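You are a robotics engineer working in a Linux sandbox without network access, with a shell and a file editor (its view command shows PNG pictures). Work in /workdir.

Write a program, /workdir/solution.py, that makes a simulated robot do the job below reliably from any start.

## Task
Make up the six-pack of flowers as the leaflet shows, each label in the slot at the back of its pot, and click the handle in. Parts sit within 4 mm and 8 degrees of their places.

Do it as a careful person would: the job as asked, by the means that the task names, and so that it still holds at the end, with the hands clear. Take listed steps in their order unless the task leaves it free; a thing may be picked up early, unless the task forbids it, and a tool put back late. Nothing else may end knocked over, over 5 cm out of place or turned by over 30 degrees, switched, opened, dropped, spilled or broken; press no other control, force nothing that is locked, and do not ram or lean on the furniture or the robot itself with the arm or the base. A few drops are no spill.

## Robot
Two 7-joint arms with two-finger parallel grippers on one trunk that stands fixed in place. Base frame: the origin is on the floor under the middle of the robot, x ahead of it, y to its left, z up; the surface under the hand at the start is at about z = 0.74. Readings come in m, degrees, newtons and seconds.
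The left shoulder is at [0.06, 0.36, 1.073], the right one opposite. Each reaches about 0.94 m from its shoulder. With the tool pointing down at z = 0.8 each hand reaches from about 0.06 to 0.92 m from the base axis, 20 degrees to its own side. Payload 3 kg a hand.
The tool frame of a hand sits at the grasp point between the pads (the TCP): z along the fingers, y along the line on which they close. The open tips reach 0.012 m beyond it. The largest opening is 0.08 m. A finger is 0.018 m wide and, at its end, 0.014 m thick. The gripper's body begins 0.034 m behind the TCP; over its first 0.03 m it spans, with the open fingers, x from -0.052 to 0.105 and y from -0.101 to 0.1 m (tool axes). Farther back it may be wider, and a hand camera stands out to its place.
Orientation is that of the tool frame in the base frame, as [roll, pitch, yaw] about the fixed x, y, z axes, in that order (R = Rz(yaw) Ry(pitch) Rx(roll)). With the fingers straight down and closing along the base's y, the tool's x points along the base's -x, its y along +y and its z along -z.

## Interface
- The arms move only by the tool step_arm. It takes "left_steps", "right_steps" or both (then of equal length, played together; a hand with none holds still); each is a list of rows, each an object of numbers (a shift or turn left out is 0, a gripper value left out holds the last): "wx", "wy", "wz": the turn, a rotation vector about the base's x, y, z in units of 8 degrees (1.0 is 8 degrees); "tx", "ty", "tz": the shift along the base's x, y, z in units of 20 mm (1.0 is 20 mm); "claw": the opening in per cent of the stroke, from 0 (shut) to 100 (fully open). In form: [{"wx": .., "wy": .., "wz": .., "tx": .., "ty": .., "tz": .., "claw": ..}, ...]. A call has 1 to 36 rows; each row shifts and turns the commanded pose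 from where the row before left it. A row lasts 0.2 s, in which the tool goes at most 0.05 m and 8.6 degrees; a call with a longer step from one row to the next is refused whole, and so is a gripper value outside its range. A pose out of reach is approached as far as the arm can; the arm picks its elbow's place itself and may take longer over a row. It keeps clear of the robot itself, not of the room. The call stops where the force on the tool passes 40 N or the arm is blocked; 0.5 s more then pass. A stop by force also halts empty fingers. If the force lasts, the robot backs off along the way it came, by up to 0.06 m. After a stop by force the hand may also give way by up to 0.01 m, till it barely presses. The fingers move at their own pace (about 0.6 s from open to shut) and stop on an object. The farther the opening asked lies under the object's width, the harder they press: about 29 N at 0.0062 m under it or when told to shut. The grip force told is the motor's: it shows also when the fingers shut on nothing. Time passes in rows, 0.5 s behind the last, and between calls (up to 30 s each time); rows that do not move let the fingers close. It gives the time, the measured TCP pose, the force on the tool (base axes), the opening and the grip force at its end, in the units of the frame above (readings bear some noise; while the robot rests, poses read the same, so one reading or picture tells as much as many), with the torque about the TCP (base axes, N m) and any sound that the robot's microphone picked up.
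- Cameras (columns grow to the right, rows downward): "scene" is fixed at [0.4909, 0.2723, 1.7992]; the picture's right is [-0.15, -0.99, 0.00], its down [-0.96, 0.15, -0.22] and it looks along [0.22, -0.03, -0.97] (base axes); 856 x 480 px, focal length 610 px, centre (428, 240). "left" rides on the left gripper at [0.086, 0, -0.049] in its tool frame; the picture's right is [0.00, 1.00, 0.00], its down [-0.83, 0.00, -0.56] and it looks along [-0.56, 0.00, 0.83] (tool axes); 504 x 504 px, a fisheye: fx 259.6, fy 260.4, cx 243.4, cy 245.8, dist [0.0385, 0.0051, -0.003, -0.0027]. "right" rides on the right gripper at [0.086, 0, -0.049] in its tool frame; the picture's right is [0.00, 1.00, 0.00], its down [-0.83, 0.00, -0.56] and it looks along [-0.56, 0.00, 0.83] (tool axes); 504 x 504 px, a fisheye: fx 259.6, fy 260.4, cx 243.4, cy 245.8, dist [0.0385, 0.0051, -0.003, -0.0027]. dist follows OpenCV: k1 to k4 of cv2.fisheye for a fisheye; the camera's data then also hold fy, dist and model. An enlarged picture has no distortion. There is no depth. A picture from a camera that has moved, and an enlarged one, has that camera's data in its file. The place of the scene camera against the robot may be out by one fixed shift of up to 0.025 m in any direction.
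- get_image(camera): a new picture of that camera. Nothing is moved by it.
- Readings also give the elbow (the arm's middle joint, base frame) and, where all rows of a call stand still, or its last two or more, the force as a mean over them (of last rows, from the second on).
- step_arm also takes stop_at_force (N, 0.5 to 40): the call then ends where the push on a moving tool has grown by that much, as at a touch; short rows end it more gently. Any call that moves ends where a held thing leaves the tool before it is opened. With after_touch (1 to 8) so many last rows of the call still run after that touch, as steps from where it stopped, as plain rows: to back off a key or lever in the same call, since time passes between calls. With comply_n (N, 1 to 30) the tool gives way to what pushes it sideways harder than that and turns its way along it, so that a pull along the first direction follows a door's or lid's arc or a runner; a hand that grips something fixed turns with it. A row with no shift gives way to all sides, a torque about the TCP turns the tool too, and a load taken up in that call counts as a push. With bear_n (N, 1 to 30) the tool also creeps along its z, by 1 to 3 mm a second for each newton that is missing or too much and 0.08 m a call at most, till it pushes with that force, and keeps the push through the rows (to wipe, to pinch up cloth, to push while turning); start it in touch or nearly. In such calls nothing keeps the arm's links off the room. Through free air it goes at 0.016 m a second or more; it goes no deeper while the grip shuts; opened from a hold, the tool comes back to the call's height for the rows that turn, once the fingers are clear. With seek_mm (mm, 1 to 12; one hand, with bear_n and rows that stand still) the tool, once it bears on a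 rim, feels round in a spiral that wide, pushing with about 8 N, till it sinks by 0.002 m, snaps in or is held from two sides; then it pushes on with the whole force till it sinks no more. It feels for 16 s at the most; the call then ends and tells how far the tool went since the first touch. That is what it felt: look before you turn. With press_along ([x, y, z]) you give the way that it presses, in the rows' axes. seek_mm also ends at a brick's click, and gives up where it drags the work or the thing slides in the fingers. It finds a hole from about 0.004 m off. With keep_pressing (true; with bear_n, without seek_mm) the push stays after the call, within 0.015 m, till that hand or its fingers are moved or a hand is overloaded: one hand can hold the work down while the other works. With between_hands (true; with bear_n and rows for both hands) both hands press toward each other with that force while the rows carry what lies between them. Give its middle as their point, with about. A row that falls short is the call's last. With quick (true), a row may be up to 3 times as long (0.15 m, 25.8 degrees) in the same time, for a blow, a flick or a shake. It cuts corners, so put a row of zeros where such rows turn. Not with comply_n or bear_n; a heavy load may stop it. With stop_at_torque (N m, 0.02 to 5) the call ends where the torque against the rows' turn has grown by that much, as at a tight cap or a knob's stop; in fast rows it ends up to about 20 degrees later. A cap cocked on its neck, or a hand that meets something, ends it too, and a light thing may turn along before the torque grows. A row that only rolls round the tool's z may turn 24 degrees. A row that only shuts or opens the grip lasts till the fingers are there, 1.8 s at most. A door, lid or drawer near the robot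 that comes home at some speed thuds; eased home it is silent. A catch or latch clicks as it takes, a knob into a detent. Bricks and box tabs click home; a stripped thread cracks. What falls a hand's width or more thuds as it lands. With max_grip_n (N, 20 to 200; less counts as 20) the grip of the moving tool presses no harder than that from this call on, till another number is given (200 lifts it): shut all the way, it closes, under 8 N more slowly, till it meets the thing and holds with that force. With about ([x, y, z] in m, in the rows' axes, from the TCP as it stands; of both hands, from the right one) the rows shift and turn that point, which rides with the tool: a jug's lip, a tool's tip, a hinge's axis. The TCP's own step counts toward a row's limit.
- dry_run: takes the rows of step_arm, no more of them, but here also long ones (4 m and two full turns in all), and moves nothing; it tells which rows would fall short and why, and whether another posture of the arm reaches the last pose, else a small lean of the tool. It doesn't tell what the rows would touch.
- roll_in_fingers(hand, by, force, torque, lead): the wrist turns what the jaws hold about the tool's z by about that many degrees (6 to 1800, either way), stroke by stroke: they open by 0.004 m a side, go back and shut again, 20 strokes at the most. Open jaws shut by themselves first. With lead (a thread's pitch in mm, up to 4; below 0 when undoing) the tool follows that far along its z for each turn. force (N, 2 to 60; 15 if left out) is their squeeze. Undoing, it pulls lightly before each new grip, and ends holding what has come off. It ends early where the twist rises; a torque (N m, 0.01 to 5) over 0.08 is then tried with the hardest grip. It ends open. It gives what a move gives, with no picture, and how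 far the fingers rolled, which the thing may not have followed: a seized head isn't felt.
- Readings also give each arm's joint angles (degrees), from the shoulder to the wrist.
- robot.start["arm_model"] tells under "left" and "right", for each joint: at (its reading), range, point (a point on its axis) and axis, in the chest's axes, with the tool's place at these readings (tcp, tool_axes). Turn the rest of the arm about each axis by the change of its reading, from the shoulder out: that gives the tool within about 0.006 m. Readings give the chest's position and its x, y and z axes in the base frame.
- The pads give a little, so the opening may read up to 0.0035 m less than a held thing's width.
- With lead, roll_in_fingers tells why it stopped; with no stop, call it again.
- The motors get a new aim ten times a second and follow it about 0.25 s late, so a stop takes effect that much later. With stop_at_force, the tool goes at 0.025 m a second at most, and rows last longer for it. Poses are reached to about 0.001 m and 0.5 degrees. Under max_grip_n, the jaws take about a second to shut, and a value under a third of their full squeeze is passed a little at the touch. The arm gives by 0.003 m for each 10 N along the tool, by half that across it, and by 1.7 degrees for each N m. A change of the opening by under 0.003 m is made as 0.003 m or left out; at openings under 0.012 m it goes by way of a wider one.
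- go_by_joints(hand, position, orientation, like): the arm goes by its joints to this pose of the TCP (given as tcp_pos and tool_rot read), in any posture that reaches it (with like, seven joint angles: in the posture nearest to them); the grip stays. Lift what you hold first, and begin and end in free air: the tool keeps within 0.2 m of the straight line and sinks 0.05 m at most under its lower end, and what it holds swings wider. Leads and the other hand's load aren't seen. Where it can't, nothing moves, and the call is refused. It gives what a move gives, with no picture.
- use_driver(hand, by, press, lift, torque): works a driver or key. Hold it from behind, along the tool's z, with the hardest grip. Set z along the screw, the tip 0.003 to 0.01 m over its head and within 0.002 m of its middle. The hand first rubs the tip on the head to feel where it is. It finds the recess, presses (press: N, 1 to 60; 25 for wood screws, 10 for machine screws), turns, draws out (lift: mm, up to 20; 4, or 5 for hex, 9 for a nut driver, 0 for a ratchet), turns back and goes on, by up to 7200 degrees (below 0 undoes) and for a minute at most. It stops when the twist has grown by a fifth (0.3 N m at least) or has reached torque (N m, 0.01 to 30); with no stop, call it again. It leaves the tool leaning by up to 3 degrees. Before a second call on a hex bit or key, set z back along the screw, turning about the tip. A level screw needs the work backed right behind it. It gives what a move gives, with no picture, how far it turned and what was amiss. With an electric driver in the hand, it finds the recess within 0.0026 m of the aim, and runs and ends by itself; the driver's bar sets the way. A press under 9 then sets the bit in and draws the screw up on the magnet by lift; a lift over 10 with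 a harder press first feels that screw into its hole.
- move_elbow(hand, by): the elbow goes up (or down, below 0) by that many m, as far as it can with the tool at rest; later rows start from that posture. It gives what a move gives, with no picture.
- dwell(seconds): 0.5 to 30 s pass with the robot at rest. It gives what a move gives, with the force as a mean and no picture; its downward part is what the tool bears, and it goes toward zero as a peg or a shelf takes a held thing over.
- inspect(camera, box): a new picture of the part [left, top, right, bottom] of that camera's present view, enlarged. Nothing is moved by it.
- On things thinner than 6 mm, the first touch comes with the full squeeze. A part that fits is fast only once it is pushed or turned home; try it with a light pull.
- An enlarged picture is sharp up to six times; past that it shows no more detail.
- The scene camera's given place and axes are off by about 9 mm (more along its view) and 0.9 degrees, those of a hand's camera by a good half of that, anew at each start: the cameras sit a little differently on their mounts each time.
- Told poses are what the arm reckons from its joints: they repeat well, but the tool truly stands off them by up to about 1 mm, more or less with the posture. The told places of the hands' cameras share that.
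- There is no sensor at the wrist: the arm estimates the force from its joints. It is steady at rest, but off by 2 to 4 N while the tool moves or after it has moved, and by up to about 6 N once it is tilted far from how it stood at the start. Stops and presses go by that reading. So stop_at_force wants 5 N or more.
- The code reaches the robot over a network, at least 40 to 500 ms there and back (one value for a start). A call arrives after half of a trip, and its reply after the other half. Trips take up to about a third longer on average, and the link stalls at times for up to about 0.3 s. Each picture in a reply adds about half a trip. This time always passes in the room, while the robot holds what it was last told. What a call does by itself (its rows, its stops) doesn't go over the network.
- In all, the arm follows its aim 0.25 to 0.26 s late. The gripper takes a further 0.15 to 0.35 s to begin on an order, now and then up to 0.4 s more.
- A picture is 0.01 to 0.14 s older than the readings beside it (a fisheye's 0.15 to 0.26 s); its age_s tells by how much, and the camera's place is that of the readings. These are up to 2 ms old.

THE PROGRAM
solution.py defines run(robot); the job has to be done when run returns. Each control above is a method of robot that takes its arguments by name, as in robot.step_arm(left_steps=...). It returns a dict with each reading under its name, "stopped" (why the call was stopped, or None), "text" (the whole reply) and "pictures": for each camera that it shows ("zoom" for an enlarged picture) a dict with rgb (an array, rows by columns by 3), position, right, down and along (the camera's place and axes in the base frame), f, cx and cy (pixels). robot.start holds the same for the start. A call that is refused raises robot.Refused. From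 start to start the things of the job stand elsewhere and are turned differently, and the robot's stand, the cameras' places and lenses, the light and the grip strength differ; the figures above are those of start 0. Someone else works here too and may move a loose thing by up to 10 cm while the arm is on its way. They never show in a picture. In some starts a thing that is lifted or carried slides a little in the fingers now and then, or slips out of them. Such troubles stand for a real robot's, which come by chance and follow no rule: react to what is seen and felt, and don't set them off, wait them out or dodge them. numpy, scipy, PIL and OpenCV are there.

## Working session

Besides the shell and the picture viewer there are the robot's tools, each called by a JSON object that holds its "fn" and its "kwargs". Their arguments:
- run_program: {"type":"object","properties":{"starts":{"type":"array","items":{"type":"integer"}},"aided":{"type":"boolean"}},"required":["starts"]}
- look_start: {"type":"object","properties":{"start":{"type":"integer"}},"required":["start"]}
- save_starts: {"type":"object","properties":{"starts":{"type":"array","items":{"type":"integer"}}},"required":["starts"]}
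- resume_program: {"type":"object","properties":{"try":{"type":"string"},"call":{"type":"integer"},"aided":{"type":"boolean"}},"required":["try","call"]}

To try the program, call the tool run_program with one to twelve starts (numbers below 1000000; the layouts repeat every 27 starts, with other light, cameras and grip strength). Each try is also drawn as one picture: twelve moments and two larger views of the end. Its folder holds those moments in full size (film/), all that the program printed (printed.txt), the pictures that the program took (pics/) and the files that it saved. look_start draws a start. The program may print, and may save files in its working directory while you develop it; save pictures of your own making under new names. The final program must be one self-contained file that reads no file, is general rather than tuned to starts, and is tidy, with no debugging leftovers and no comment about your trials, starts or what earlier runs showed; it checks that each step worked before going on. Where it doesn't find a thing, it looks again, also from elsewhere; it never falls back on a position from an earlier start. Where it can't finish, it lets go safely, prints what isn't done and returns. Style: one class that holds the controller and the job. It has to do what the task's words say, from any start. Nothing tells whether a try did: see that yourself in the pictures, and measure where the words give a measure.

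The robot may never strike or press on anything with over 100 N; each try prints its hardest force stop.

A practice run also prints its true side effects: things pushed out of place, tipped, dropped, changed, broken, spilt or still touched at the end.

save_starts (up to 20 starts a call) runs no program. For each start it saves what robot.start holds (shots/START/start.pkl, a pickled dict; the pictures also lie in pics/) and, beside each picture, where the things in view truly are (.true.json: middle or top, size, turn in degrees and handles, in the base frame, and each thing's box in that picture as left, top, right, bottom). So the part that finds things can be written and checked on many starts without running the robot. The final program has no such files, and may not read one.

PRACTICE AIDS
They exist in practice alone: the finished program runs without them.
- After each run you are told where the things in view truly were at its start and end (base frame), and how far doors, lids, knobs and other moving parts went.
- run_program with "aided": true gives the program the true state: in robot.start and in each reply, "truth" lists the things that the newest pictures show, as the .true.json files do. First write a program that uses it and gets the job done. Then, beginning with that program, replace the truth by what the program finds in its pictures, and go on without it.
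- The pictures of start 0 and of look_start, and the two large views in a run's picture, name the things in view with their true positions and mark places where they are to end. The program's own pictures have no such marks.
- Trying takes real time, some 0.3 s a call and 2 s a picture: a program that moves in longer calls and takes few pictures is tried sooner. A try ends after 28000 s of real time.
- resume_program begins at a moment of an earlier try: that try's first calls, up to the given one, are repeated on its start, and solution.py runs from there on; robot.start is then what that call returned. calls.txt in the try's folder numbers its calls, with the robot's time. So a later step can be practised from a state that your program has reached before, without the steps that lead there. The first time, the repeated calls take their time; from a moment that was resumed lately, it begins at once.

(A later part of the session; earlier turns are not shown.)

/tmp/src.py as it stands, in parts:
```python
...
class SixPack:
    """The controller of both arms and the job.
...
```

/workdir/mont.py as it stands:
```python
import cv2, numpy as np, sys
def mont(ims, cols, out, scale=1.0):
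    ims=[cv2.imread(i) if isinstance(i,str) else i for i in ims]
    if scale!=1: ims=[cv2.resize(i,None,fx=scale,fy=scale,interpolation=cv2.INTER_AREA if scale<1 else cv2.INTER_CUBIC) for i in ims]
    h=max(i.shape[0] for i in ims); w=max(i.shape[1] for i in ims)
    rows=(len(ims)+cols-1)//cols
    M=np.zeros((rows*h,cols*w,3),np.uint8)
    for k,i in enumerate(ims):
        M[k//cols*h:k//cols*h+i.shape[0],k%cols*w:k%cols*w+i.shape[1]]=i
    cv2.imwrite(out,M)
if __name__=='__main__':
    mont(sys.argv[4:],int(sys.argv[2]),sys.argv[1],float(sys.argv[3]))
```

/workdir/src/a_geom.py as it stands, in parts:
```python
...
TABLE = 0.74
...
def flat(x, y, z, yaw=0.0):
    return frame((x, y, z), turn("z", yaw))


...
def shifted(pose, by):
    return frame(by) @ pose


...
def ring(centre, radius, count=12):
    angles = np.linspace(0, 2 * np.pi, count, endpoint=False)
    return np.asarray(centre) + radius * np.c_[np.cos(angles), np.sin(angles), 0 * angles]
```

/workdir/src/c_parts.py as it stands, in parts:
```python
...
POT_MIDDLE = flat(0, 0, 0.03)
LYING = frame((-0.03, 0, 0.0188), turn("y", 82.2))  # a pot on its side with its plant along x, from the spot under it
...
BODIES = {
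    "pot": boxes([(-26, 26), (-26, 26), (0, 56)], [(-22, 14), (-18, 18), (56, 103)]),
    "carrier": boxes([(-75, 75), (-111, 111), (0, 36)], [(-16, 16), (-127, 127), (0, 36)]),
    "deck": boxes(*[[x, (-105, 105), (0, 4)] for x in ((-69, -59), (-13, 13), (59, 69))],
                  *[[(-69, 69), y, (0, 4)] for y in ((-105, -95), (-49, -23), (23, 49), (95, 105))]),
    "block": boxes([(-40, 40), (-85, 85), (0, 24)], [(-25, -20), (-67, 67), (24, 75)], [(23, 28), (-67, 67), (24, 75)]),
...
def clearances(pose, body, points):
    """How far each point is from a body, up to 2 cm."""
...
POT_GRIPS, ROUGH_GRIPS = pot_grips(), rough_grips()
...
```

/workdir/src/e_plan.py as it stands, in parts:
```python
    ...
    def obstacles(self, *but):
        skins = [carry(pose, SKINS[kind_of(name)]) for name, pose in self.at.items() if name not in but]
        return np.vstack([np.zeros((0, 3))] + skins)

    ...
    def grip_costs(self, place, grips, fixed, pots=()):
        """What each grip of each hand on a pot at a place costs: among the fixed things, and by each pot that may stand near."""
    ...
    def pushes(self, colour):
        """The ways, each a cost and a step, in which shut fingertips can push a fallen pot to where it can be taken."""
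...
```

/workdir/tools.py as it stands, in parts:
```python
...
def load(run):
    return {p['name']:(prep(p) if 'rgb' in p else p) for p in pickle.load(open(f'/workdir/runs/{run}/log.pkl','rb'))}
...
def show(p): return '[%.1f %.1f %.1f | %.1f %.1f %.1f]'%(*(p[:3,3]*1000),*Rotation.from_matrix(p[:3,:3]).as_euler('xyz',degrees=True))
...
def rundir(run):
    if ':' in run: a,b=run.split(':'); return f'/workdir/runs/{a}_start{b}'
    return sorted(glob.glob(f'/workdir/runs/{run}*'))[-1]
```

```bash
cd /workdir && cat src/g_job.py; cat dev.py drop.py mk.sh t23.py
```

```text
    # The job

    def attempt(self, step):
        """Tells whether a step worked; what slips out of a hand meanwhile is taken to be on the table under it."""
        try:
            return step()
        except InterruptedError as slip:
            name = self.held[slip.args[0]][0]
            self.release(slip.args[0], 0.07)
            self.at[name] = flat(*self.at[name][:2, 3], TABLE, heading(self.at[name]))
            return False

    def persist(self, name, step, tries=6):
        """Repeats a step till a part is in its place."""
        if not any(self.attempt(step) for _ in range(tries)):
            raise RuntimeError(f"the {name} could not be put in its place")
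        self.done.append(name)

    def get_bearings(self):
        """Finds the carrier, calibrates both cameras on it, and finds the parts and the free ground."""
        for y, spin in ((0.3, 180), (0.2, 170), (0.4, -170), (0.1, 180)):
            centre = np.array([0.74, y, TABLE])
            self.at.pop("carrier", None)
            seen = self.find_carrier(self.view_from("left", centre, 0.3, 0.46, spin), centre, 0.2)
            if self.note("carrier", seen) is not None and self.calibrate("left", ((spin, 30), (-90, 0), (0, 0))):
                break
        else:
            raise RuntimeError("the carrier was not found")
        views = [self.search(["deck", "handle"], self.at["carrier"][:2, 3] + (0, 0.25))]
        centre = np.r_[self.at["carrier"][:2, 3] - (0, 0.28), TABLE]
        self.view_from("right", centre, 0.3, 0.46)
        if not self.calibrate("right", ((180, 30), (90, 0), (30, 0))):
            self.search(["carrier"], self.at["carrier"][:2, 3])
            if not self.calibrate("right", ((170, 25), (100, 0), (40, 0))):
                raise RuntimeError("the right camera could not be calibrated")
        views.append(self.search(["block", *HOLES], centre))
        hull = cv2.convexHull(self.obstacles("handle", "handle stand")[:, :2].astype(np.float32))
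        back = np.mean(sorted(self.at[colour][0, 3] for colour in HOLES)[3:])
        self.ground = [(x, y) for x in np.arange(back, hull[:, 0, 0].min() + 0.025, -0.03) for y in centre[1] + np.arange(-0.2, 0.53, 0.04)
                       if cv2.pointPolygonTest(hull, (x, y), True) > 0.02 or any(bare(view, (x, y, TABLE)) for view in views)]

    def check_load(self, hand, views, slack=IN_PADS, rolls=(0,)):
        """Measures how the thing in a hand lies there, also if it has slid or swung; tells whether it was seen."""
        (name, grip), tool = self.held[hand], self.tool(hand)
        small = [frame(rotation=turn("xy", (roll, swing))) for roll in rolls for swing in rolls]
        large = [frame((x * MM, 0, z * MM), turn("y", swing)) for swing in range(-15, 16, 3) for x in (0, -4, 4) for z in (0, 5)]
        for slides, least in ((small, SURE_SHARE), (small + large, LEAST_SHARE)):
            seen = self.match(views, name, [tool @ slide @ grip for slide in slides], slack, inv(grip), least)
            if seen is not None:
                self.held[hand] = name, inv(tool) @ seen
                for view in views:
                    view["bodies"][name] = seen, BODIES[kind_of(name)]
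                return True
        return False

    def check_carrier(self, hand):
        """Makes sure where the carrier is; tells whether it is still about where it was."""
        known = self.at["carrier"]
        view = self.look(hand, carry(known, CARRIER[:, :3] * 1.1))
        if self.note("carrier", self.match([view], "carrier", [known], LEVEL, least=SURE_SHARE)) is None:
            self.search(["carrier"], known[:2, 3])
            return False
        return near(known, self.at["carrier"], 0.004, 2)

    def line_up(self, measure, hover, ends, play, skew):
        """Brings the left hand's load over its place, till a picture shows its ends within some play of that.

        Returns the place as last measured, or None where it or the load isn't seen. A small skew is left alone.
        """
        for attempt in range(8):
            place = measure()
            if place is None:
                return None
            goal, load = shifted(place, hover * UP), self.load("left")
            if attempt and (abs(carry(inv(goal) @ load, ends) - ends) < play).all():
                break
            over = self.tool_for("left", frame(goal[:3, 3], load[:3, :3]) if near(goal, load, 1, skew) else goal)
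            self.move("left", shifted(over, 0.006 * UP), over, pace=0.006)
        return place

    # The deck

    def take_deck(self):
        self.travel("left", reachable("left", shifted(self.at["deck"] @ DECK_GRIP, 0.1 * UP)), opening=0.045)
        deck = self.sight(self.look("left", carry(self.at["deck"], DECK[:, :3] * 1.1)), "deck", 0.015)
        if deck is not None:
            self.move("left", shifted(deck @ DECK_GRIP, 0.03 * UP))
            if self.grasp("left", "deck", deck @ DECK_GRIP, 200):
                self.at.setdefault("empty deck", deck)
                return True
        self.search(["deck"], self.at["deck"][:2, 3])
        return False

    def aim_deck(self, slack=STEADY):
        """Measures the held deck and the carrier in one picture; returns the deck's seat, or None."""
        view = self.look("left", carry(self.load("left"), np.c_[oblong(0.075, 0.06, 0, 0.072), np.zeros(4)]), 4)
        if not self.check_load("left", [view]):
            return None
        carrier = self.note("carrier", self.match([view], "carrier", [self.at["carrier"]], slack))
        return None if carrier is None else carrier @ flat(0, 0, DECK_SEAT)

    def lay_deck(self):
        if "left" not in self.held and not self.take_deck():
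            return False
        self.travel("left", self.tool_for("left", self.at["carrier"] @ flat(0, 0, DECK_SEAT + 0.07)), 0.86)
        seat = self.aim_deck(LEVEL)
        if seat is not None:
            self.move("left", self.tool_for("left", shifted(seat, 0.016 * UP)), stop_at_force=8)
            seat = self.line_up(self.aim_deck, 0.01, DECK_CORNERS, (0.0006, 0.0006, 0.002), 0.15)
        if seat is None:
            self.search(["carrier"], self.at["carrier"][:2, 3])
            return False
        self.rise("left", seat[2, 3] + 0.0005 - self.load("left")[2, 3], pace=0.004, stop_at_force=7)
        seat = self.aim_deck()
        if seat is None or carry(inv(seat) @ self.load("left"), DECK_CORNERS)[:, 2].max() > 0.004:
            return False
        self.release("left", 0.04)
        self.rise("left", 0.12)
        view = self.look("left", carry(seat, DECK[:, :3] * 1.25))
        return near(seat, self.note("deck", self.match([view], "deck", [seat], FREE)), 0.004, 2)

    # The pots

    def look_at_pot(self, hand, colour):
        return self.look(hand, ring(carry(self.at[colour], (0, 0, 0.042)), 0.06), 1.3 if fallen(self.at[colour]) else 2.5)

    def check_pot(self, hand, colour):
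        """Sees whether a pot is where it is taken to be, and which way its slot faces, from other sides if need be."""
        view = self.look_at_pot(hand, colour)
        if self.sight(view, colour, 0.012) is None:
            return False
        if fallen(self.at[colour]):
            return True
        if flower_on(view, self.at[colour]) not in (colour, None):
            return False
        for spin in (-90, 90, 0):
            if self.turn_of_pot(view, colour):
                break
            view = self.view_from(hand, carry(self.at[colour], SLOT[:3, 3]), 0.06, 0.22, spin, 0)
        return True

    def take_pot(self, colour, hand, place):
        _, _, grip, _ = self.best_carry(colour, hand, [(place, 0)])
        if grip is None:
            return False
        self.travel(hand, reachable(hand, above(self.at[colour] @ grip, 0.07)), opening=0.07)
        if not self.check_pot(hand, colour):
            return False
        _, _, grip, hold = self.best_carry(colour, hand, [(place, 0)])
        if grip is None:
            return False
        grasp, points = self.at[colour] @ grip, self.obstacles(colour)
        opening = max(np.minimum(span(grip) + np.array([0.016, 0.01, 0.005]), 0.08),
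                      key=lambda width: min(clearances(grasp, hand_body(width), points).min(), 0.003))
        if not near(grasp, self.tool(hand), 0.1, 12):
            self.travel(hand, reachable(hand, above(grasp, 0.07)))
        if not self.move(hand, above(grasp, 0.035), opening=opening, stop_at_force=6):
            return False
        known = self.at[colour]
        if not near(known, self.sight(self.look_at_pot(hand, colour), colour, 0.004), 0.003, 4):
            return False
        if not self.grasp(hand, colour, grasp, 20, 0.004 if place is None else 0.017):
            return False
        self.held[hand] = colour, self.held[hand][1] @ grip @ inv(hold)
        if fallen(known):
            self.move(hand, above(grasp, 0.03), pace=0.01)
        return True

    def put_pot(self, colour, hand, place):
        """Sets the pot in a hand down at a place, or in its hole for None; tells whether it was then seen there."""
        for _ in range(4):
            goal = self.seat(colour) if place is None else place
            self.travel(hand, reachable(hand, self.tool_for(hand, shifted(goal, 0.06 * UP))))
            if not fallen(goal):
                self.check_load(hand, [self.look(hand, carry(self.load(hand), ring((0, 0, 0.056), 0.04)))])
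            if place is None and not self.check_carrier(hand):
                continue
            goal = self.seat(colour) if place is None else place
            self.move(hand, self.tool_for(hand, shifted(goal, 0.035 * UP)))
            self.move(hand, self.tool_for(hand, shifted(goal, -0.008 * UP)), stop_at_force=6)
            if self.load(hand)[2, 3] < goal[2, 3] + (0.005 if place is None else 0.02):
                break
        else:
            raise RuntimeError(f"the {colour} pot does not go down")
        self.release(hand, max(self.width(hand) + 0.006, 0.058))
        self.move(hand, reachable(hand, above(self.tool(hand), 0.07)), pace=0.02)
        self.at[colour] = goal
        if not near(goal, self.sight(self.look_at_pot(hand, colour), colour, 0.012), 0.004 if place is None else 0.01, 8):
            return False
        if place is None:
            self.at[colour] = goal
            self.done.append(colour)
        return True

    def move_pot(self, colour, hand, place):
        return self.take_pot(colour, hand, place) and self.put_pot(colour, hand, place)

    def push_pot(self, hand, start, end):
        """Pushes a fallen pot along with shut fingertips; returns False, as the pot then has to be found anew."""
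        self.travel(hand, reachable(hand, above(start, 0.07)), opening=0)
        if self.move(hand, start, stop_at_force=6):
            self.move(hand, end, stop_at_force=8)
        self.move(hand, reachable(hand, above(self.tool(hand), 0.07)), pace=0.02, opening=0.07)
        return False

    def set_pots(self):
        plan, dead_ends = None, 0
        for _ in range(60):
            loose = [colour for colour in HOLES if colour not in self.done]
            lying = [colour for colour in loose if fallen(self.at[colour])]
            if not loose:
                return
            if not plan:
                plan = next(filter(None, map(self.plan_recovery, lying)), None) if lying else self.plan_pots() or self.plan_loosening(loose)
            dead_ends += not plan
            if dead_ends > 2:
                break
            if not plan or not self.attempt(plan.pop(0)):
                plan = None
                self.search(loose, np.mean([self.at[colour][:2, 3] for colour in loose], axis=0))
        raise RuntimeError("no way was found to set the remaining pots")

    # The labels

    def read_labels(self):
        """Finds the block and notes which label stands in which of its slots."""
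        for spin in (0, 180, -30, -150):
            view = self.view_from("left", self.at["block"][:3, 3] + 0.04 * UP, 0.12, 0.25, spin, 0)
            block = self.sight(view, "block", 0.015)
            if block is None:
                self.search(["block"], self.at["block"][:2, 3])
                continue
            self.slots.update({commonest_colour(view, carry(block @ slot, HEAD_FACE)): slot for slot in BLOCK_SLOTS})
            if set(HOLES) <= set(self.slots):
                return
        raise RuntimeError("not all labels were found in the block")

    def take_label(self, colour):
        ends = self.at["block"] @ self.slots[colour], self.at[colour] @ SLOT
        grip = min(LABEL_GRIPS, key=lambda grip: max(0.99, *(stretch("left", shifted(end @ grip, 0.02 * UP)) for end in ends)))
        self.travel("left", shifted(ends[0] @ grip, 0.03 * UP), opening=0.018)
        block = self.sight(self.look("left", carry(self.at["block"], BLOCK * 1.1)), "block", 0.01)
        if block is not None:
            label = self.at[colour + " label"] = block @ self.slots[colour]
            self.move("left", shifted(label @ grip, 0.018 * UP))
            if self.grasp("left", colour + " label", label @ grip, 200):
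                self.rise("left", 0.03, pace=0.01)
                return True
        self.search(["block"], self.at["block"][:2, 3])
        return False

    def aim_label(self, colour):
        """Measures the held label and its slot in one picture; returns the slot's pose, or None."""
        name, slot = colour + " label", self.at[colour] @ SLOT
        view = self.look("left", ring(slot[:3, 3] + 0.012 * UP, 0.034), 8)
        label = self.match([view], name, [self.load("left") @ flat(x * MM, 0, 0) for x in (-1, 0, 1)], HELD_LABEL)
        if label is None:
            return None
        self.held["left"], view["bodies"][name] = (name, inv(self.tool("left")) @ label), (label, BODIES["label"])
        guesses = [slot @ flat(x * MM, y * MM, 0) for x in (-2, 0, 2) for y in (-2, 0, 2)]
        seen = self.match([view], colour + " slot", guesses, SLOT_SLACK)
        if seen is None:
            return None
        slot = flat(*seen[:2, 3], slot[2, 3], heading(seen))
        self.at[colour] = slot @ inv(SLOT)
        return slot

    def set_label(self, colour):
        if "left" not in self.held and not self.take_label(colour):
            return False
        self.travel("left", self.tool_for("left", shifted(self.at[colour] @ SLOT, 0.012 * UP)))
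        for _ in range(4):
            slot = self.line_up(lambda: self.aim_label(colour), 0.003, np.zeros((1, 3)), (0.0006, 0.002, 0.002), 2.5)
            if slot is None:
                self.travel("left", shifted(self.tool("left"), 0.08 * UP))
                self.check_carrier("left")
                return False
            depth = self.load("left")[2, 3] - slot[2, 3] + 0.0075
            if self.rise("left", -depth, pace=0.004, stop_at_force=6) and self.load("left")[2, 3] < slot[2, 3] - 0.005:
                self.release("left", 0.008)
                self.rise("left", 0.03, pace=0.01)
                return self.settle_label(colour)
            self.rise("left", 0.01, pace=0.005)
        return False

    def settle_label(self, colour):
        """Sees whether a label has slid to the bottom of its slot, and taps it down if not."""
        name, seat = colour + " label", shifted(self.at[colour] @ SLOT, -SLOT_DEPTH * UP)
        for spin in (180, 0, -150, -30):
            view = self.view_from("left", seat[:3, 3] + 0.045 * UP, 0.05, 0.2, spin, 0, 5)
            guesses = [seat @ frame((0, 0, z * MM), turn("x", lean)) for z in (0, 4, 8, 12, 16) for lean in (-3, 0, 3)]
            label = self.match([view], name, guesses, SET_LABEL)
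            if label is None or commonest_colour(view, carry(label, HEAD_FACE)) != colour:
                continue
            self.at[name] = label
            if near(seat, label, 0.004, 8):
                return True
            tap = seat @ frame((0.007, 0, 0.083), hand_axes(-90))
            self.travel("left", shifted(tap, 0.025 * UP), opening=0)
            self.move("left", tap, pace=0.004, stop_at_force=6)
        raise RuntimeError(f"the {name} was not seen in its slot")

    # The handle

    def take_handle(self):
        self.travel("left", reachable("left", shifted(self.at["handle"] @ HANDLE_GRIP, 0.08 * UP)), 0.97, opening=0.045)
        handle = self.sight(self.look("left", carry(self.at["handle"], np.vstack(HANDLE_PARTS) * 1.1)), "handle", 0.015)
        if handle is not None:
            self.move("left", shifted(handle @ HANDLE_GRIP, 0.03 * UP))
            if self.grasp("left", "handle", handle @ HANDLE_GRIP, 200):
                self.rise("left", 0.035, pace=0.01)
                return True
        self.search(["handle"], self.at["handle"][:2, 3])
        return False

    def aim_handle(self):
        """Measures the held handle and the carrier from above and from the side; returns the sockets' top, or None."""
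        views = [self.look("left", ring(carry(self.at["carrier"], (0, y, 0.045)), 0.05), 2) for y in (0.11, -0.105)]
        carrier = self.note("carrier", self.match(views, "carrier", [self.at["carrier"]], LEVEL))
        if carrier is None:
            return None
        side = self.look("right", carry(carrier, [(x, y, z) for x, y in oblong(0.08, 0.14) for z in (0, 0.21)]), 2)
        seen = self.match([side], "carrier", [carrier], LEVEL)
        if seen is not None:
            side["pose"] = carrier @ inv(seen) @ side["pose"]
        found = self.check_load("left", [side] + views, HELD_HANDLE, (0, -1.2, 1.2))
        return carrier @ flat(0, 0, SOCKET_TOP) if found else None

    def fit_handle(self):
        if "left" not in self.held and not self.take_handle():
            return False
        self.travel("left", self.tool_for("left", self.at["carrier"] @ flat(0, 0, SOCKET_TOP + 0.015)), 1.0)
        facing = heading(self.at["carrier"]) + 65
        self.cross("right", self.stance("right", carry(self.at["carrier"], (0, -0.07, 0.08)), 0.34, hand_axes(facing, 22, facing)), 0.95)
        top = self.line_up(self.aim_handle, 0.005, HANDLE_ENDS, (0.0012, 0.0012, 0.002), 0.3)
        if top is None:
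            self.search(["carrier"], self.at["carrier"][:2, 3])
            return False
        self.rise("left", TABLE - self.load("left")[2, 3], pace=0.004, stop_at_force=7)
        if self.load("left")[2, 3] > TABLE + HANDLE_SEAT + 0.008:
            return False
        for force in (15, 22, 30):
            self.play("left", [{}] * 5, bear_n=force, press_along=[0, 0, -1])
            if any(sound in self.now["text"].partition("heard:")[2] for sound in ("snap", "click")):
                self.release("left", 0.04)
                self.rise("left", 0.08, pace=0.03)
                return True
        return False

    def work(self):
        self.get_bearings()
        self.persist("deck", self.lay_deck)
        self.set_pots()
        self.read_labels()
        for colour in HOLES:
            self.persist(colour + " label", lambda: self.set_label(colour))
        self.persist("handle", self.fit_handle)
        for hand in SIDE:
            self.park(hand)

    def give_up(self, trouble):
        """Says what isn't done, puts back what the hands hold and takes them clear."""
        parts = ["deck", *HOLES, *(colour + " label" for colour in HOLES), "handle"]
        print(f"Stopped: {trouble}. Not done:", ", ".join(name + " pot" * (name in HOLES) for name in parts if name not in self.done))
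        for hand in list(self.held):
            back = self.tool_for(hand, self.taken_from[hand])
            self.travel(hand, reachable(hand, shifted(back, 0.04 * UP)))
            self.move(hand, back, pace=0.005, stop_at_force=6)
            self.release(hand, self.width(hand) + 0.01)
        for hand in SIDE:
            self.park(hand)


def run(robot):
    job = SixPack(robot)
    try:
        job.work()
    except (RuntimeError, robot.Refused) as trouble:
        job.give_up(trouble)

# ---- dev harness ----
import pickle, traceback, time, functools
GIVE_UP=False; _T={}; _LOG=open('trace.txt','w'); _VIEWS=[]; _DEPTH=[0]; _CALLS=[0]
def _show(p):
    if isinstance(p,np.ndarray) and p.shape==(4,4):
        return '[%.1f %.1f %.1f|%.1f %.1f %.1f]'%(*(p[:3,3]*1000),*Rotation.from_matrix(p[:3,:3]).as_euler('xyz',degrees=True))
    if isinstance(p,functools.partial): return _show(p.args)
    if isinstance(p,dict): return 'v%d'%p['n'] if 'told' in p else '{'+' '.join(k+_show(v) for k,v in p.items())+'}'
    if isinstance(p,(list,tuple)): return '('+' '.join(map(_show,p[:8]))+')'
    if isinstance(p,np.ndarray): return np.array2string(p,precision=4,suppress_small=True) if p.size<7 else '..'
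    if isinstance(p,float): return '%.4g'%p
    return str(p)
def say(*a): _LOG.write('%3d '%_CALLS[0]+' '*_DEPTH[0]+' '.join(x if isinstance(x,str) else _show(x) for x in a)+'\n'); _LOG.flush()
_fit=fit; _SH=[]
def fit(*a,**k):
    r=_fit(*a,**k); _SH.append(r[1]); return r
class _Robot:
    def __init__(s,r): s.r=r; s.start=r.start; s.Refused=r.Refused
    def __getattr__(s,n):
        def f(**k):
            _CALLS[0]+=1; old=getattr(s,'last',{}); s.last=getattr(s.r,n)(**k)
            if n in('move_elbow','go_by_joints'): h=k['hand']; say(n,h,str(s.last[h+'_joint angles']))
            return s.last
        return f
def _wrap(name,mode):
    f=getattr(SixPack,name,None)
    if f is None: return
    def g(self,*a,**k):
        if mode=='in': say('>',name,*[x for x in a[:3] if not callable(x) and(not isinstance(x,np.ndarray) or x.shape==(4,4))]); _DEPTH[0]+=1
        _SH.clear()
        try: r=f(self,*a,**k)
        except InterruptedError:
            if name=='move': say('SLIP',self.tool(a[0]),self.width(a[0]))
            raise
        finally:
            if mode=='in': _DEPTH[0]-=1
        if mode=='in': say('<',name,r) if r is not None else None
        elif name=='look':
            r['n']=len(_VIEWS); _VIEWS.append({**{q:v for q,v in r.items() if q!='image'},'at':dict(self.at),'held':dict(self.held),'done':list(self.done),'tool':self.tool(a[0]),'shape':r['image'].shape,'joints':self.now[a[0]+'_joint angles'],'call':_CALLS[0],'truth':self.robot.last.get('truth')})
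            for t in self.robot.last.get('truth') or []:
                c=np.array(t['centre']); o=_T.get(t['name'])
                if o is not None and 'leaves' not in t['name'] and norm(c-o)>.008 and not any(n.split()[0] in t['name'] for n,_ in self.held.values()): say('  TRUE',t['name'],str(t['centre']),wrap(t.get('yaw',0)+90.0),'tilt',t.get('tilt'),'was',str(o.tolist()))
                _T[t['name']]=c
                for h,(n,p) in self.held.items():
                    if t['name']=={'deck':'pot deck','handle':'carrier handle'}.get(n,n if ' ' in n else n+' flower'):
                        L=self.load(h); e=carry(inv(self.tool(h)),[c,carry(L,(0,0,{'deck':.002,'handle':.0745,'pot':.028,'label':.035}[kind_of(n)]))])
                        say('  HELD',n,'true-believed(tool)',np.round((e[0]-e[1])*1000,1),'tilt',t.get('tilt'),'believed %.1f'%np.degrees(np.arccos(min(L[2,2],1))),'w',self.width(h))
        elif name=='match':
            if a[1]!='any pot': say('match',a[0][0],a[1],r,'%.2f'%max(_SH))
        elif name=='move':
            h=a[0]; t=self.tool(h)
            if not r:
                say('move',h,'ok' if r else 'STOP' if self.now['stopped'] else 'SHORT',t,'err',np.round((t[:3,3]-a[-1][:3,3])*1000,1),'F',np.array(self.now[h+'_force']),'w',self.width(h),(self.now['stopped'] or '')[:110].replace('the force on the tool changed by as much as was asked','touch')[15:115])
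        else: say(name,*[x for x in a if isinstance(x,(str,float,int))],'->',r)
        if name=='play': pass
        return r
    setattr(SixPack,name,g)
for _n in 'look match move claw calibrate plan_pots plan_recovery plan_loosening find_fallen'.split()+globals().get('OUT',[]): _wrap(_n,'out')
for _n in 'get_bearings line_up give_up lay_deck take_pot push_pot put_pot set_label read_labels settle_label fit_handle search'.split(): _wrap(_n,'in')
_play=SixPack.play
def _p(self,*a,**k):
    r=_play(self,*a,**k)
    for l in self.now['text'].split('\n'):
        if any(w in l.lower() for w in('sound','heard','click','thud','left the','slid','slip')): say('TEXT',l[:200])
    return r
SixPack.play=_p
def truth(s,*names,cam='scene'):
    r=s.robot.get_image(camera=cam); T={t['name']:t for t in r.get('truth',[])}
    for n in T:
        if any(k in n for k in names) and 'leaves' not in n: say('T',n,str(T[n]['centre']),wrap(T[n].get('yaw',0)+90.0),T[n].get('tilt'))
    return T
def run(robot):
    s=SixPack(_Robot(robot)); t=time.time()
    try: (globals().get('experiment') or SixPack.work)(s)
    except Exception as t:
        e=traceback.format_exc(); say('Error',repr(t)) if isinstance(t,RuntimeError) else say(e); print(e[-80:])
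        if GIVE_UP: s.give_up(t)
    finally:
        say('end',s.done,s.fix,'clock',s.now['clock'])
        pickle.dump(dict(views=_VIEWS,state={k:v for k,v in s.__dict__.items() if k not in('robot','lens','now')}),open('dev.pkl','wb'))
def experiment(s):
    rng=np.random.default_rng(int(s.tool('right')[0,3]*1e5)); dropped=set(); put=SixPack.put_pot
    def put_pot(self,colour,hand,place):
        if colour not in dropped and not fallen(self.taken_from[hand]):
            dropped.add(colour)
            goal=self.seat(colour) if place is None else place
            a=raised(self.tool(hand),0.92); b=raised(self.tool_for(hand,goal),0.92)
            path=between(hand,a,b,0.01); p=path[int(rng.random()**1.5*len(path))]
            az=rng.random()*6.283; p=frame(p[:3,3],Rotation.from_rotvec(np.radians(rng.uniform(14,26))*np.array([np.cos(az),np.sin(az),0])).as_matrix()@p[:3,:3])
            self.move(hand,reachable(hand,a),reachable(hand,p)); say('DROP',colour,self.load(hand))
            raise InterruptedError(hand)
        return put(self,colour,hand,place)
    SixPack.put_pot=put_pot
    s.get_bearings(); s.persist("deck", s.lay_deck); s.set_pots()
#!/bin/sh
cd /workdir; cat src/*.py dev.py $1 > solution.py; python3 -c "import ast;ast.parse(open('solution.py').read())"
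from tools import *
for r,name,P in (('032:70','orange',frame((.7909,.1544,.795),turn('xyz',(127.1,-47.3,-14.1)))),('032:73','yellow',None),('032:79','red',None),('034:3','yellow',None),('034:0','pink','x'),('034:2',None,None)):
    D=pickle.load(open(rundir(r)+'/dev.pkl','rb')); s=SixPack.__new__(SixPack); s.__dict__.update(D['state'])
    if isinstance(P,str):
        W=[without(v,[name]) for v in views(r)[130:133]]; P=s.match(W,'any pot',[frame((.632,.197,.78),a)@inv(POT_MIDDLE) for a in Rotation.random(100,0).as_matrix()],TUMBLED,POT_MIDDLE,reaches=(14,10,7,5,3,2))
    if P is not None: s.at[name]=P
    if r=='034:3': s.at=[v for v in D['views'] if v['call']>70][0]['at']
    t=time.time(); plan=s.plan_recovery(name) if name else s.plan_loosening(list(HOLES)); print(r,name and show(s.at[name]),round(time.time()-t))
    if plan:
        a=plan[0].args; print('  ',plan[0].func.__name__,*[show(x) if isinstance(x,np.ndarray) else x for x in a])
        if plan[0].func.__name__=='move_pot': n,h,p=a; c,_,g,_=s.best_carry(n,h,[(p,0)]); print('  ',round(c,1),'grip',show(g),'grasp',show(s.at[n]@g))
```

```bash
cd /workdir && cat tools.py sm.py sd.py; cat > t30.py <<'E'
from tools import *
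r='034:3'; name='yellow'
D=pickle.load(open(rundir(r)+'/dev.pkl','rb')); s=SixPack.__new__(SixPack); s.__dict__.update(D['state'])
s.at=[v for v in D['views'] if v['call']>70][0]['at']
for k,v in s.at.items(): print(k,show(v))
pot=s.at[name]; fixed=s.obstacles(name); middle=(pot@POT_MIDDLE)[:3,3]
print('ground x',sorted({round(x,3) for x,y in s.ground}))
for way in ring((0,0,0),1,16):
    end = flat(*(middle + 0.06 * way)[:2], TABLE, np.degrees(np.arctan2(pot[1, 2], pot[0, 2]))) @ LYING
    print(way.round(2), round(way@pot[:3,2],2), round(cdist([end[:2,3]],s.ground).min(),3), [round(clearances(shifted(pot, far * way), BODIES["pot"][:1], fixed).min(),4) for far in (0.03,0.06)], round(s.grip_costs(end,ROUGH_GRIPS,fixed)[0].min(),1))
w=s.pushes(name); print(len(w), sorted(c for c,_ in w)[:5])
E
python3 t30.py
```

```text
import glob, pickle, sys, time, os
import numpy as np, cv2
from mont import mont
np.set_printoptions(suppress=True,linewidth=200,precision=3)
SRC=''.join(open(f).read() for f in sorted(glob.glob('/workdir/src/*.py'))); open('/tmp/src.py','w').write(SRC); exec(compile(SRC,'/tmp/src.py','exec'))
def prep(v,fix=np.eye(4)):
    im=v['rgb'].astype('f'); v['image']=cv2.GaussianBlur(im,(0,0),0.8); v['pose']=v['told']@fix; return v
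def load(run):
    return {p['name']:(prep(p) if 'rgb' in p else p) for p in pickle.load(open(f'/workdir/runs/{run}/log.pkl','rb'))}
def tpose(t,z=None): return flat(*t['centre'][:2],t['foot_top_z'][0] if z is None else z,wrap(t['yaw']+90))
def show(p): return '[%.1f %.1f %.1f | %.1f %.1f %.1f]'%(*(p[:3,3]*1000),*Rotation.from_matrix(p[:3,:3]).as_euler('xyz',degrees=True))
def draw(v,P,k=1,im=None,col=(0,0,255)):
    if im is None: im=cv2.resize(v['rgb'][...,::-1],None,fx=k,fy=k,interpolation=cv2.INTER_CUBIC)
    for u in project(v,np.asarray(P)[:,:3]):
        if np.all(abs(u)<2000): cv2.circle(im,tuple(np.round(((u+.5)*k-.5)*8).astype(int)),7,col,-1,cv2.LINE_AA,3)
    return im
def white(v):
    px=v['image'][::4,::4].reshape(-1,3); l=px.sum(1); sat=(px.max(1)-px.min(1))/(px.max(1)+1)
    sel=(l>np.percentile(l,45))&(l<np.percentile(l,90)); sel&=sat<=np.percentile(sat[sel],70)
    v['white']=np.median(px[sel],0); return v
def rect(v,pose,xr,yr,ppm=5,grid=10,gamma=1):
    xs=np.arange(xr[0],xr[1],1/ppm); ys=np.arange(yr[1],yr[0],-1/ppm)
    X,Y=np.meshgrid(xs,ys); P=carry(pose,np.stack([X,Y,X*0],-1)/1000)
    uv=project(v,P).astype('f')
    im=cv2.remap(v['rgb'][...,::-1].copy(),uv[...,0],uv[...,1],cv2.INTER_CUBIC)
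    im=((im/255)**gamma*255).astype('u1')
    if grid:
        o=im.copy()
        for x in range(int(np.ceil(xr[0]/grid))*grid,int(xr[1]),grid):
            u=int(round((x-xr[0])*ppm)); cv2.line(o,(u,0),(u,9999),(255,255,0))
            for i in (im,o): cv2.putText(i,str(x),(u+1,10),0,.33,(0,0,255))
        for y in range(int(np.ceil(yr[0]/grid))*grid,int(yr[1]),grid):
            w=int(round((yr[1]-y)*ppm)); cv2.line(o,(0,w),(9999,w),(255,255,0))
            for i in (im,o): cv2.putText(i,str(y),(0,w-1),0,.33,(0,0,255))
        im=cv2.addWeighted(im,.75,o,.25,0)
    return im
FIX0=dict(left=nudge(np.r_[np.array([-0.4,-0.6,-13.2])/1000,np.radians([0.33,0.31,-0.19])]),right=nudge(np.r_[np.array([0.6,-0.35,9.0])/1000,np.radians([0.05,-0.18,0.7])]))
def views(run):
    run=rundir(run)
    D=pickle.load(open(run+'/dev.pkl','rb')); V=D['views']; F=sorted(glob.glob(run+'/pics/*_zoom.png'),key=lambda f:int(os.path.basename(f).split('_')[0]))[-len(V):]
    for v,f in zip(V,F):
        v['rgb']=cv2.imread(f)[...,::-1].copy(); k=v['shape'][0]/len(v['rgb']) if 'shape' in v else 1
        if k<1: v['raw']=v['rgb']; v['rgb']=cv2.resize(v['rgb'],v['shape'][1::-1],interpolation=cv2.INTER_AREA)
        v['image']=cv2.GaussianBlur(v['rgb'].astype('f'),(0,0),0.8)
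    return V
def job(v):
    s=SixPack.__new__(SixPack); s.at=dict(v['at']); s.held=dict(v['held']); s.done=list(v['done']); return s
def tag(v,im=None):
    return cv2.putText(v['rgb'][...,::-1].copy() if im is None else im,str(v['n']),(5,25),0,.9,(0,255,255),2)
def rundir(run):
    if ':' in run: a,b=run.split(':'); return f'/workdir/runs/{a}_start{b}'
    return sorted(glob.glob(f'/workdir/runs/{run}*'))[-1]
# summary of runs: sm.py prefix
import sys,glob,re
for d in sorted(glob.glob(f'/workdir/runs/{sys.argv[1]}*'),key=lambda d:int(d.split('start')[-1])):
    L=open(d+'/trace.txt').read().split('\n'); print('==',d.split('/')[-1],L[-2][:4],L[-2].split('clock')[-1])
    seen_search=0
    for i,l in enumerate(L):
        k=0
        if '> search' in l: seen_search+=1; k=seen_search>2
        if any(w in l for w in('False','Error','TEXT','SLIP','SHORT','  File')) or (' None ' in l and 'match' in l): k=1
        if 'heard: snap' in l or 'SHORT' in l and ' w 0.040' in l or 'slot None' in l and 'take_pot' in [x for x in L[:i] if '> ' in x][-1]: k=0
        if 'STOP' in l:
            e=re.search(r'err \[(.*?)\]',l)[1].split(); k=not(3<float(e[2])<13 and 'touch' in l and float(re.search(r' w (\S+)',l)[1])>.01)
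        if 'HELD' in l:
            e=list(map(float,re.search(r'\[(.*?)\]',l)[1].split())); t=re.search(r'tilt (\S+) believed (\S+)',l); k=max(map(abs,e))>2.6 or abs(float(t[1].replace('None','0'))-float(t[2]))>2.4
        if 'TRUE' in l and not any('release' in x or 'claw' in x for x in L[max(i-3,0):i]): k=1
        if k: print(re.sub(' +',' ',l)[:int(sys.argv[2]) if len(sys.argv)>2 else 135])
# drop-test summary: sd.py prefix [width]
import sys,glob,re
for d in sorted(glob.glob(f'/workdir/runs/{sys.argv[1]}*'),key=lambda d:int(d.split('start')[-1])):
    L=open(d+'/trace.txt').read().split('\n'); print('==',d.split('/')[-1],L[-2][:4],L[-2].split('clock')[-1]); on=False; last=''
    for l in L:
        l=re.sub(' +',' ',l); l=re.sub(r'(-?\d+)\.\d\b',r'\1',l); k=False
        if 'DROP' in l or 'SLIP' in l: on=True; l=l.split('[')[0]; k=True
        if 'plan_pots' in l: k='None'==l.split('-> ')[-1].strip()
        if 'TRUE' in l and 'tilt 0' not in l: k=True; l=l.split(' was')[0]
        if on and any(w in l for w in('plan_recovery','False','Error','  File','find_fallen -> [','plan_loos','push_pot')): k=True
        if on and 'STOP' in l:
            e=re.search(r'err \[(.*?)\]',l)[1].split(); k=not(3<float(e[2])<13 and 'touch' in l); l=l.split(' F ')[0]
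        if 'claw' in l and re.search(r' 0 -> (\S+)',l) and on: k=abs(float(l.split('-> ')[1])-.0517)>.002
        if k and l[4:]!=last: print(l[:int(sys.argv[2]) if len(sys.argv)>2 else 110]); last=l[4:]
carrier [787.8 207.2 740.0 | 0.0 0.0 0.5]
handle stand [856.2 502.5 745.0 | -0.0 0.0 25.0]
handle [856.2 502.5 745.0 | -0.0 0.0 25.0]
block [647.0 -49.1 740.0 | 0.0 0.0 8.4]
purple [745.7 23.6 740.0 | 0.0 0.0 4.4]
red [823.6 -60.9 740.0 | 0.0 0.0 -8.0]
pink [813.3 15.2 740.0 | 0.0 0.0 -29.3]
orange [749.6 -65.7 740.0 | 0.0 0.0 -6.0]
white [838.4 -184.0 740.0 | 0.0 0.0 -12.4]
empty deck [645.8 509.7 756.0 | -0.1 0.0 6.9]
deck [788.7 206.3 770.4 | -0.2 -0.1 0.6]
yellow [811.8 76.1 759.0 | 47.2 -74.7 117.4]
ground x [np.float64(0.596), np.float64(0.626), np.float64(0.656), np.float64(0.686), np.float64(0.716), np.float64(0.746), np.float64(0.776), np.float64(0.806), np.float64(0.836)]
[1. 0. 0.] 0.95 0.038 [np.float64(0.0), np.float64(0.0096)] inf
[0.92 0.38 0.  ] 0.79 0.033 [np.float64(0.0), np.float64(0.0)] 5.3
[0.71 0.71 0.  ] 0.5 0.02 [np.float64(0.0), np.float64(0.0)] 3.7
[0.38 0.92 0.  ] 0.14 0.005 [np.float64(0.0), np.float64(0.0)] 3.2
[0. 1. 0.] -0.24 0.011 [np.float64(0.0), np.float64(0.0)] 8.1
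[-0.38  0.92  0.  ] -0.59 0.014 [np.float64(0.0), np.float64(0.0)] 5.4
[-0.71  0.71  0.  ] -0.85 0.011 [np.float64(0.0), np.float64(0.0)] inf
[-0.92  0.38  0.  ] -0.97 0.016 [np.float64(0.0), np.float64(0.0)] inf
[-1.  0.  0.] -0.95 0.013 [np.float64(0.0), np.float64(0.0)] inf
[-0.92 -0.38  0.  ] -0.79 0.012 [np.float64(0.0), np.float64(0.0)] inf
[-0.71 -0.71  0.  ] -0.5 0.015 [np.float64(0.0), np.float64(0.0)] inf
[-0.38 -0.92  0.  ] -0.14 0.019 [np.float64(0.0), np.float64(0.0)] inf
[-0. -1.  0.] 0.24 0.011 [np.float64(0.0), np.float64(0.0)] inf
[ 0.38 -0.92  0.  ] 0.59 0.014 [np.float64(0.0), np.float64(0.0)] inf
[ 0.71 -0.71  0.  ] 0.85 0.023 [np.float64(0.0), np.float64(0.0016)] inf
[ 0.92 -0.38  0.  ] 0.97 0.032 [np.float64(0.0042), np.float64(0.0118)] inf
0 []
```

```bash
cd /workdir && ./mk.sh
```

```text
(no output)
```

{"fn": "run_program", "kwargs": {"starts": [70,73,79], "aided": true}}

```text
start 70: the program ran to its end; ended at 673 s after 218 calls; force stops 0; side effects: none; picture: runs/035_start70/film.png
truly, at the start (base frame, m): plant carrier middle [0.72, 0.204, 0.758], turned -110.0 degrees; pot deck middle [0.633, 0.493, 0.758], turned -88.0 degrees; red flower middle [0.866, -0.045, 0.768], turned -93.0 degrees; red label middle [0.631, -0.097, 0.78], turned -88.0 degrees; yellow flower middle [0.752, -0.176, 0.768], turned -79.0 degrees; yellow label middle [0.684, -0.149, 0.78], turned -88.0 degrees; purple flower middle [0.776, 0.009, 0.768], turned -94.0 degrees; purple label middle [0.68, -0.039, 0.78], turned -88.0 degrees; white flower middle [0.842, -0.114, 0.768], turned -89.0 degrees; white label middle [0.636, -0.151, 0.78], turned -88.0 degrees; orange flower middle [0.747, -0.064, 0.768], turned -101.0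 degrees; orange label middle [0.632, -0.041, 0.78], turned -88.0 degrees; pink flower middle [0.877, 0.039, 0.768], turned -94.0 degrees; pink label middle [0.682, -0.094, 0.78], turned -88.0 degrees; carrier handle middle [0.804, 0.507, 0.819], turned -78.0 degrees; yellow flower leaves middle [0.748, -0.175, 0.822], turned to 0.0 degrees (shut 0.0, open 75.0)
truly, at the end (base frame, m): plant carrier middle [0.72, 0.204, 0.758], turned -110.0 degrees; pot deck middle [0.72, 0.203, 0.771], turned -110.0 degrees; red flower middle [0.779, 0.259, 0.773], turned -109.0 degrees; red label middle [0.631, -0.097, 0.78], turned -88.0 degrees; yellow flower middle [0.754, 0.191, 0.773], turned -109.0 degrees; yellow label middle [0.684, -0.149, 0.78], turned -88.0 degrees; purple flower middle [0.73, 0.123, 0.773], turned -110.0 degrees; purple label middle [0.68, -0.039, 0.78], turned -88.0 degrees; white flower middle [0.832, -0.195, 0.768], turned -106.0 degrees; white label middle [0.636, -0.151, 0.78], turned -88.0 degrees; orange flower middle [0.691, 0.214, 0.786], turned -110.0 degrees; orange label middle [0.632, -0.041, 0.78], turned -88.0 degrees; pink flower middle [0.877, 0.039, 0.768], turned -94.0 degrees; pink label middle [0.682, -0.094, 0.78], turned -88.0 degrees; carrier handle middle [0.804, 0.507, 0.819], turned -78.0 degrees; handle block middle [0.804, 0.507, 0.751], turned -78.0 degrees
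truly, parts that move: yellow flower leaves turns from 0 (shut) to 75 (open) degrees: 0 at the start, 0 to 0 on the way, 0 at the end; purple flower leaves turns from 0 (shut) to 75 (open) degrees: -0 at the start, -0 to -0 on the way, -0 at the end; orange flower leaves turns from 0 (shut) to 75 (open) degrees: -0 at the start, -0 to -0 on the way, -0 at the end; white flower leaves turns from 0 (shut) to 75 (open) degrees: -0 at the start, -0 to -0 on the way, -0 at the end; red flower leaves turns from 0 (shut) to 75 (open) degrees: 0 at the start, 0 to 0 on the way, 0 at the end
 RuntimeError("not found: " + ", ".join(names))
RuntimeError: not found: orange

start 73: the program ran to its end; ended at 639 s after 279 calls; force stops 0; side effects: none; picture: runs/035_start73/film.png
truly, at the start (base frame, m): plant carrier middle [0.716, 0.229, 0.758], turned -106.0 degrees; pot deck middle [0.639, 0.501, 0.758], turned -95.0 degrees; red flower middle [0.758, -0.093, 0.768], turned -75.0 degrees; red label middle [0.606, -0.127, 0.78], turned -76.0 degrees; yellow flower middle [0.734, -0.201, 0.768], turned -93.0 degrees; yellow label middle [0.669, -0.168, 0.78], turned -76.0 degrees; purple flower middle [0.746, 0.033, 0.768], turned -100.0 degrees; purple label middle [0.642, -0.061, 0.78], turned -76.0 degrees; white flower middle [0.813, -0.217, 0.768], turned -82.0 degrees; white label middle [0.623, -0.18, 0.78], turned -76.0 degrees; orange flower middle [0.626, 0.034, 0.768], turned -128.0 degrees; orange label middle [0.595, -0.073, 0.78], turned -76.0 degrees; pink flower middle [0.825, 0.01, 0.768], turned -82.0 degrees; pink label middle [0.655, -0.114, 0.78], turned -76.0 degrees; carrier handle middle [0.836, 0.539, 0.819], turned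 -91.0 degrees; yellow flower leaves middle [0.731, -0.2, 0.822], turned to 0.0 degrees (shut 0.0, open 75.0)
truly, at the end (base frame, m): plant carrier middle [0.717, 0.229, 0.758], turned -106.0 degrees; pot deck middle [0.716, 0.229, 0.771], turned -106.0 degrees; red flower middle [0.771, 0.288, 0.773], turned -106.0 degrees; red label middle [0.788, 0.283, 0.809], turned -106.0 degrees; yellow flower middle [0.751, 0.218, 0.773], turned -106.0 degrees; yellow label middle [0.766, 0.214, 0.809], turned -106.0 degrees; purple flower middle [0.731, 0.15, 0.773], turned -106.0 degrees; purple label middle [0.748, 0.146, 0.809], turned -106.0 degrees; white flower middle [0.702, 0.309, 0.773], turned -106.0 degrees; white label middle [0.717, 0.305, 0.809], turned -106.0 degrees; orange flower middle [0.682, 0.239, 0.773], turned -107.0 degrees; orange label middle [0.699, 0.233, 0.809], turned -107.0 degrees; pink flower middle [0.661, 0.171, 0.773], turned -106.0 degrees; pink label middle [0.678, 0.166, 0.809], turned -106.0 degrees; carrier handle middle [0.717, 0.229, 0.82], turned -106.0 degrees; deck rest middle [0.639, 0.501, 0.748], turned -95.0 degrees
truly, parts that move: yellow flower leaves turns from 0 (shut) to 75 (open) degrees: 0 at the start, -0.1 to 0 on the way, 0 at the end; orange flower leaves turns from 0 (shut) to 75 (open) degrees: -0 at the start, -0 to -0 on the way, -0 at the end; purple flower leaves turns from 0 (shut) to 75 (open) degrees: -0 at the start, -0 to -0 on the way, -0 at the end; white flower leaves turns from 0 (shut) to 75 (open) degrees: -0 at the start, -0 to -0 on the way, -0 at the end; red flower leaves turns from 0 (shut) to 75 (open) degrees: 0 at the start, 0 to 0 on the way, 0 at the end; pink flower leaves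 turns from 0 (shut) to 75 (open) degrees: -0 at the start, -0 to 1.9 on the way, -0 at the end

start 79: the program ran to its end; ended at 523 s after 275 calls; force stops 0; side effects: none; picture: runs/035_start79/film.png
truly, at the start (base frame, m): plant carrier middle [0.779, 0.208, 0.758], turned -90.0 degrees; pot deck middle [0.67, 0.523, 0.758], turned -118.0 degrees; red flower middle [0.844, -0.077, 0.768], turned -99.0 degrees; red label middle [0.604, -0.078, 0.78], turned -83.0 degrees; yellow flower middle [0.744, -0.197, 0.768], turned -105.0 degrees; yellow label middle [0.661, -0.127, 0.78], turned -83.0 degrees; purple flower middle [0.746, -0.039, 0.768], turned -112.0 degrees; purple label middle [0.648, -0.018, 0.78], turned -83.0 degrees; white flower middle [0.837, -0.172, 0.768], turned -64.0 degrees; white label middle [0.614, -0.133, 0.78], turned -83.0 degrees; orange flower middle [0.75, -0.116, 0.768], turned -94.0 degrees; orange label middle [0.6, -0.023, 0.78], turned -83.0 degrees; pink flower middle [0.859, 0.008, 0.768], turned -114.0 degrees; pink label middle [0.654, -0.072, 0.78], turned -83.0 degrees; carrier handle middle [0.906, 0.496, 0.819], turned -89.0 degrees; yellow flower leaves middle [0.742, -0.194, 0.822], turned to 0.0 degrees (shut 0.0, open 75.0)
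truly, at the end (base frame, m): plant carrier middle [0.78, 0.208, 0.758], turned -90.0 degrees; pot deck middle [0.781, 0.208, 0.771], turned -90.0 degrees; red flower middle [0.817, 0.28, 0.773], turned -90.0 degrees; red label middle [0.834, 0.279, 0.809], turned -90.0 degrees; yellow flower middle [0.816, 0.207, 0.773], turned -91.0 degrees; yellow label middle [0.834, 0.207, 0.809], turned -90.0 degrees; purple flower middle [0.817, 0.135, 0.773], turned -91.0 degrees; purple label middle [0.834, 0.135, 0.809], turned -90.0 degrees; white flower middle [0.745, 0.28, 0.773], turned -90.0 degrees; white label middle [0.762, 0.28, 0.809], turned -90.0 degrees; orange flower middle [0.744, 0.209, 0.773], turned -90.0 degrees; orange label middle [0.762, 0.209, 0.809], turned -90.0 degrees; pink flower middle [0.743, 0.137, 0.773], turned -91.0 degrees; pink label middle [0.761, 0.137, 0.809], turned -95.0 degrees; carrier handle middle [0.78, 0.208, 0.82], turned -90.0 degrees; deck rest middle [0.67, 0.523, 0.748], turned -118.0 degrees
truly, parts that move: yellow flower leaves turns from 0 (shut) to 75 (open) degrees: 0 at the start, 0 to 0 on the way, 0 at the end; purple flower leaves turns from 0 (shut) to 75 (open) degrees: -0 at the start, -0 to -0 on the way, -0 at the end; pink flower leaves turns from 0 (shut) to 75 (open) degrees: -0 at the start, -0 to 1.8 on the way, -0 at the end; orange flower leaves turns from 0 (shut) to 75 (open) degrees: -0 at the start, -0 to -0 on the way, -0 at the end; red flower leaves turns from 0 (shut) to 75 (open) degrees: 0 at the start, 0 to 0 on the way, 0 at the end; white flower leaves turns from 0 (shut) to 75 (open) degrees: -0 at the start, -0 to -0 on the way, -0 at the end
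```

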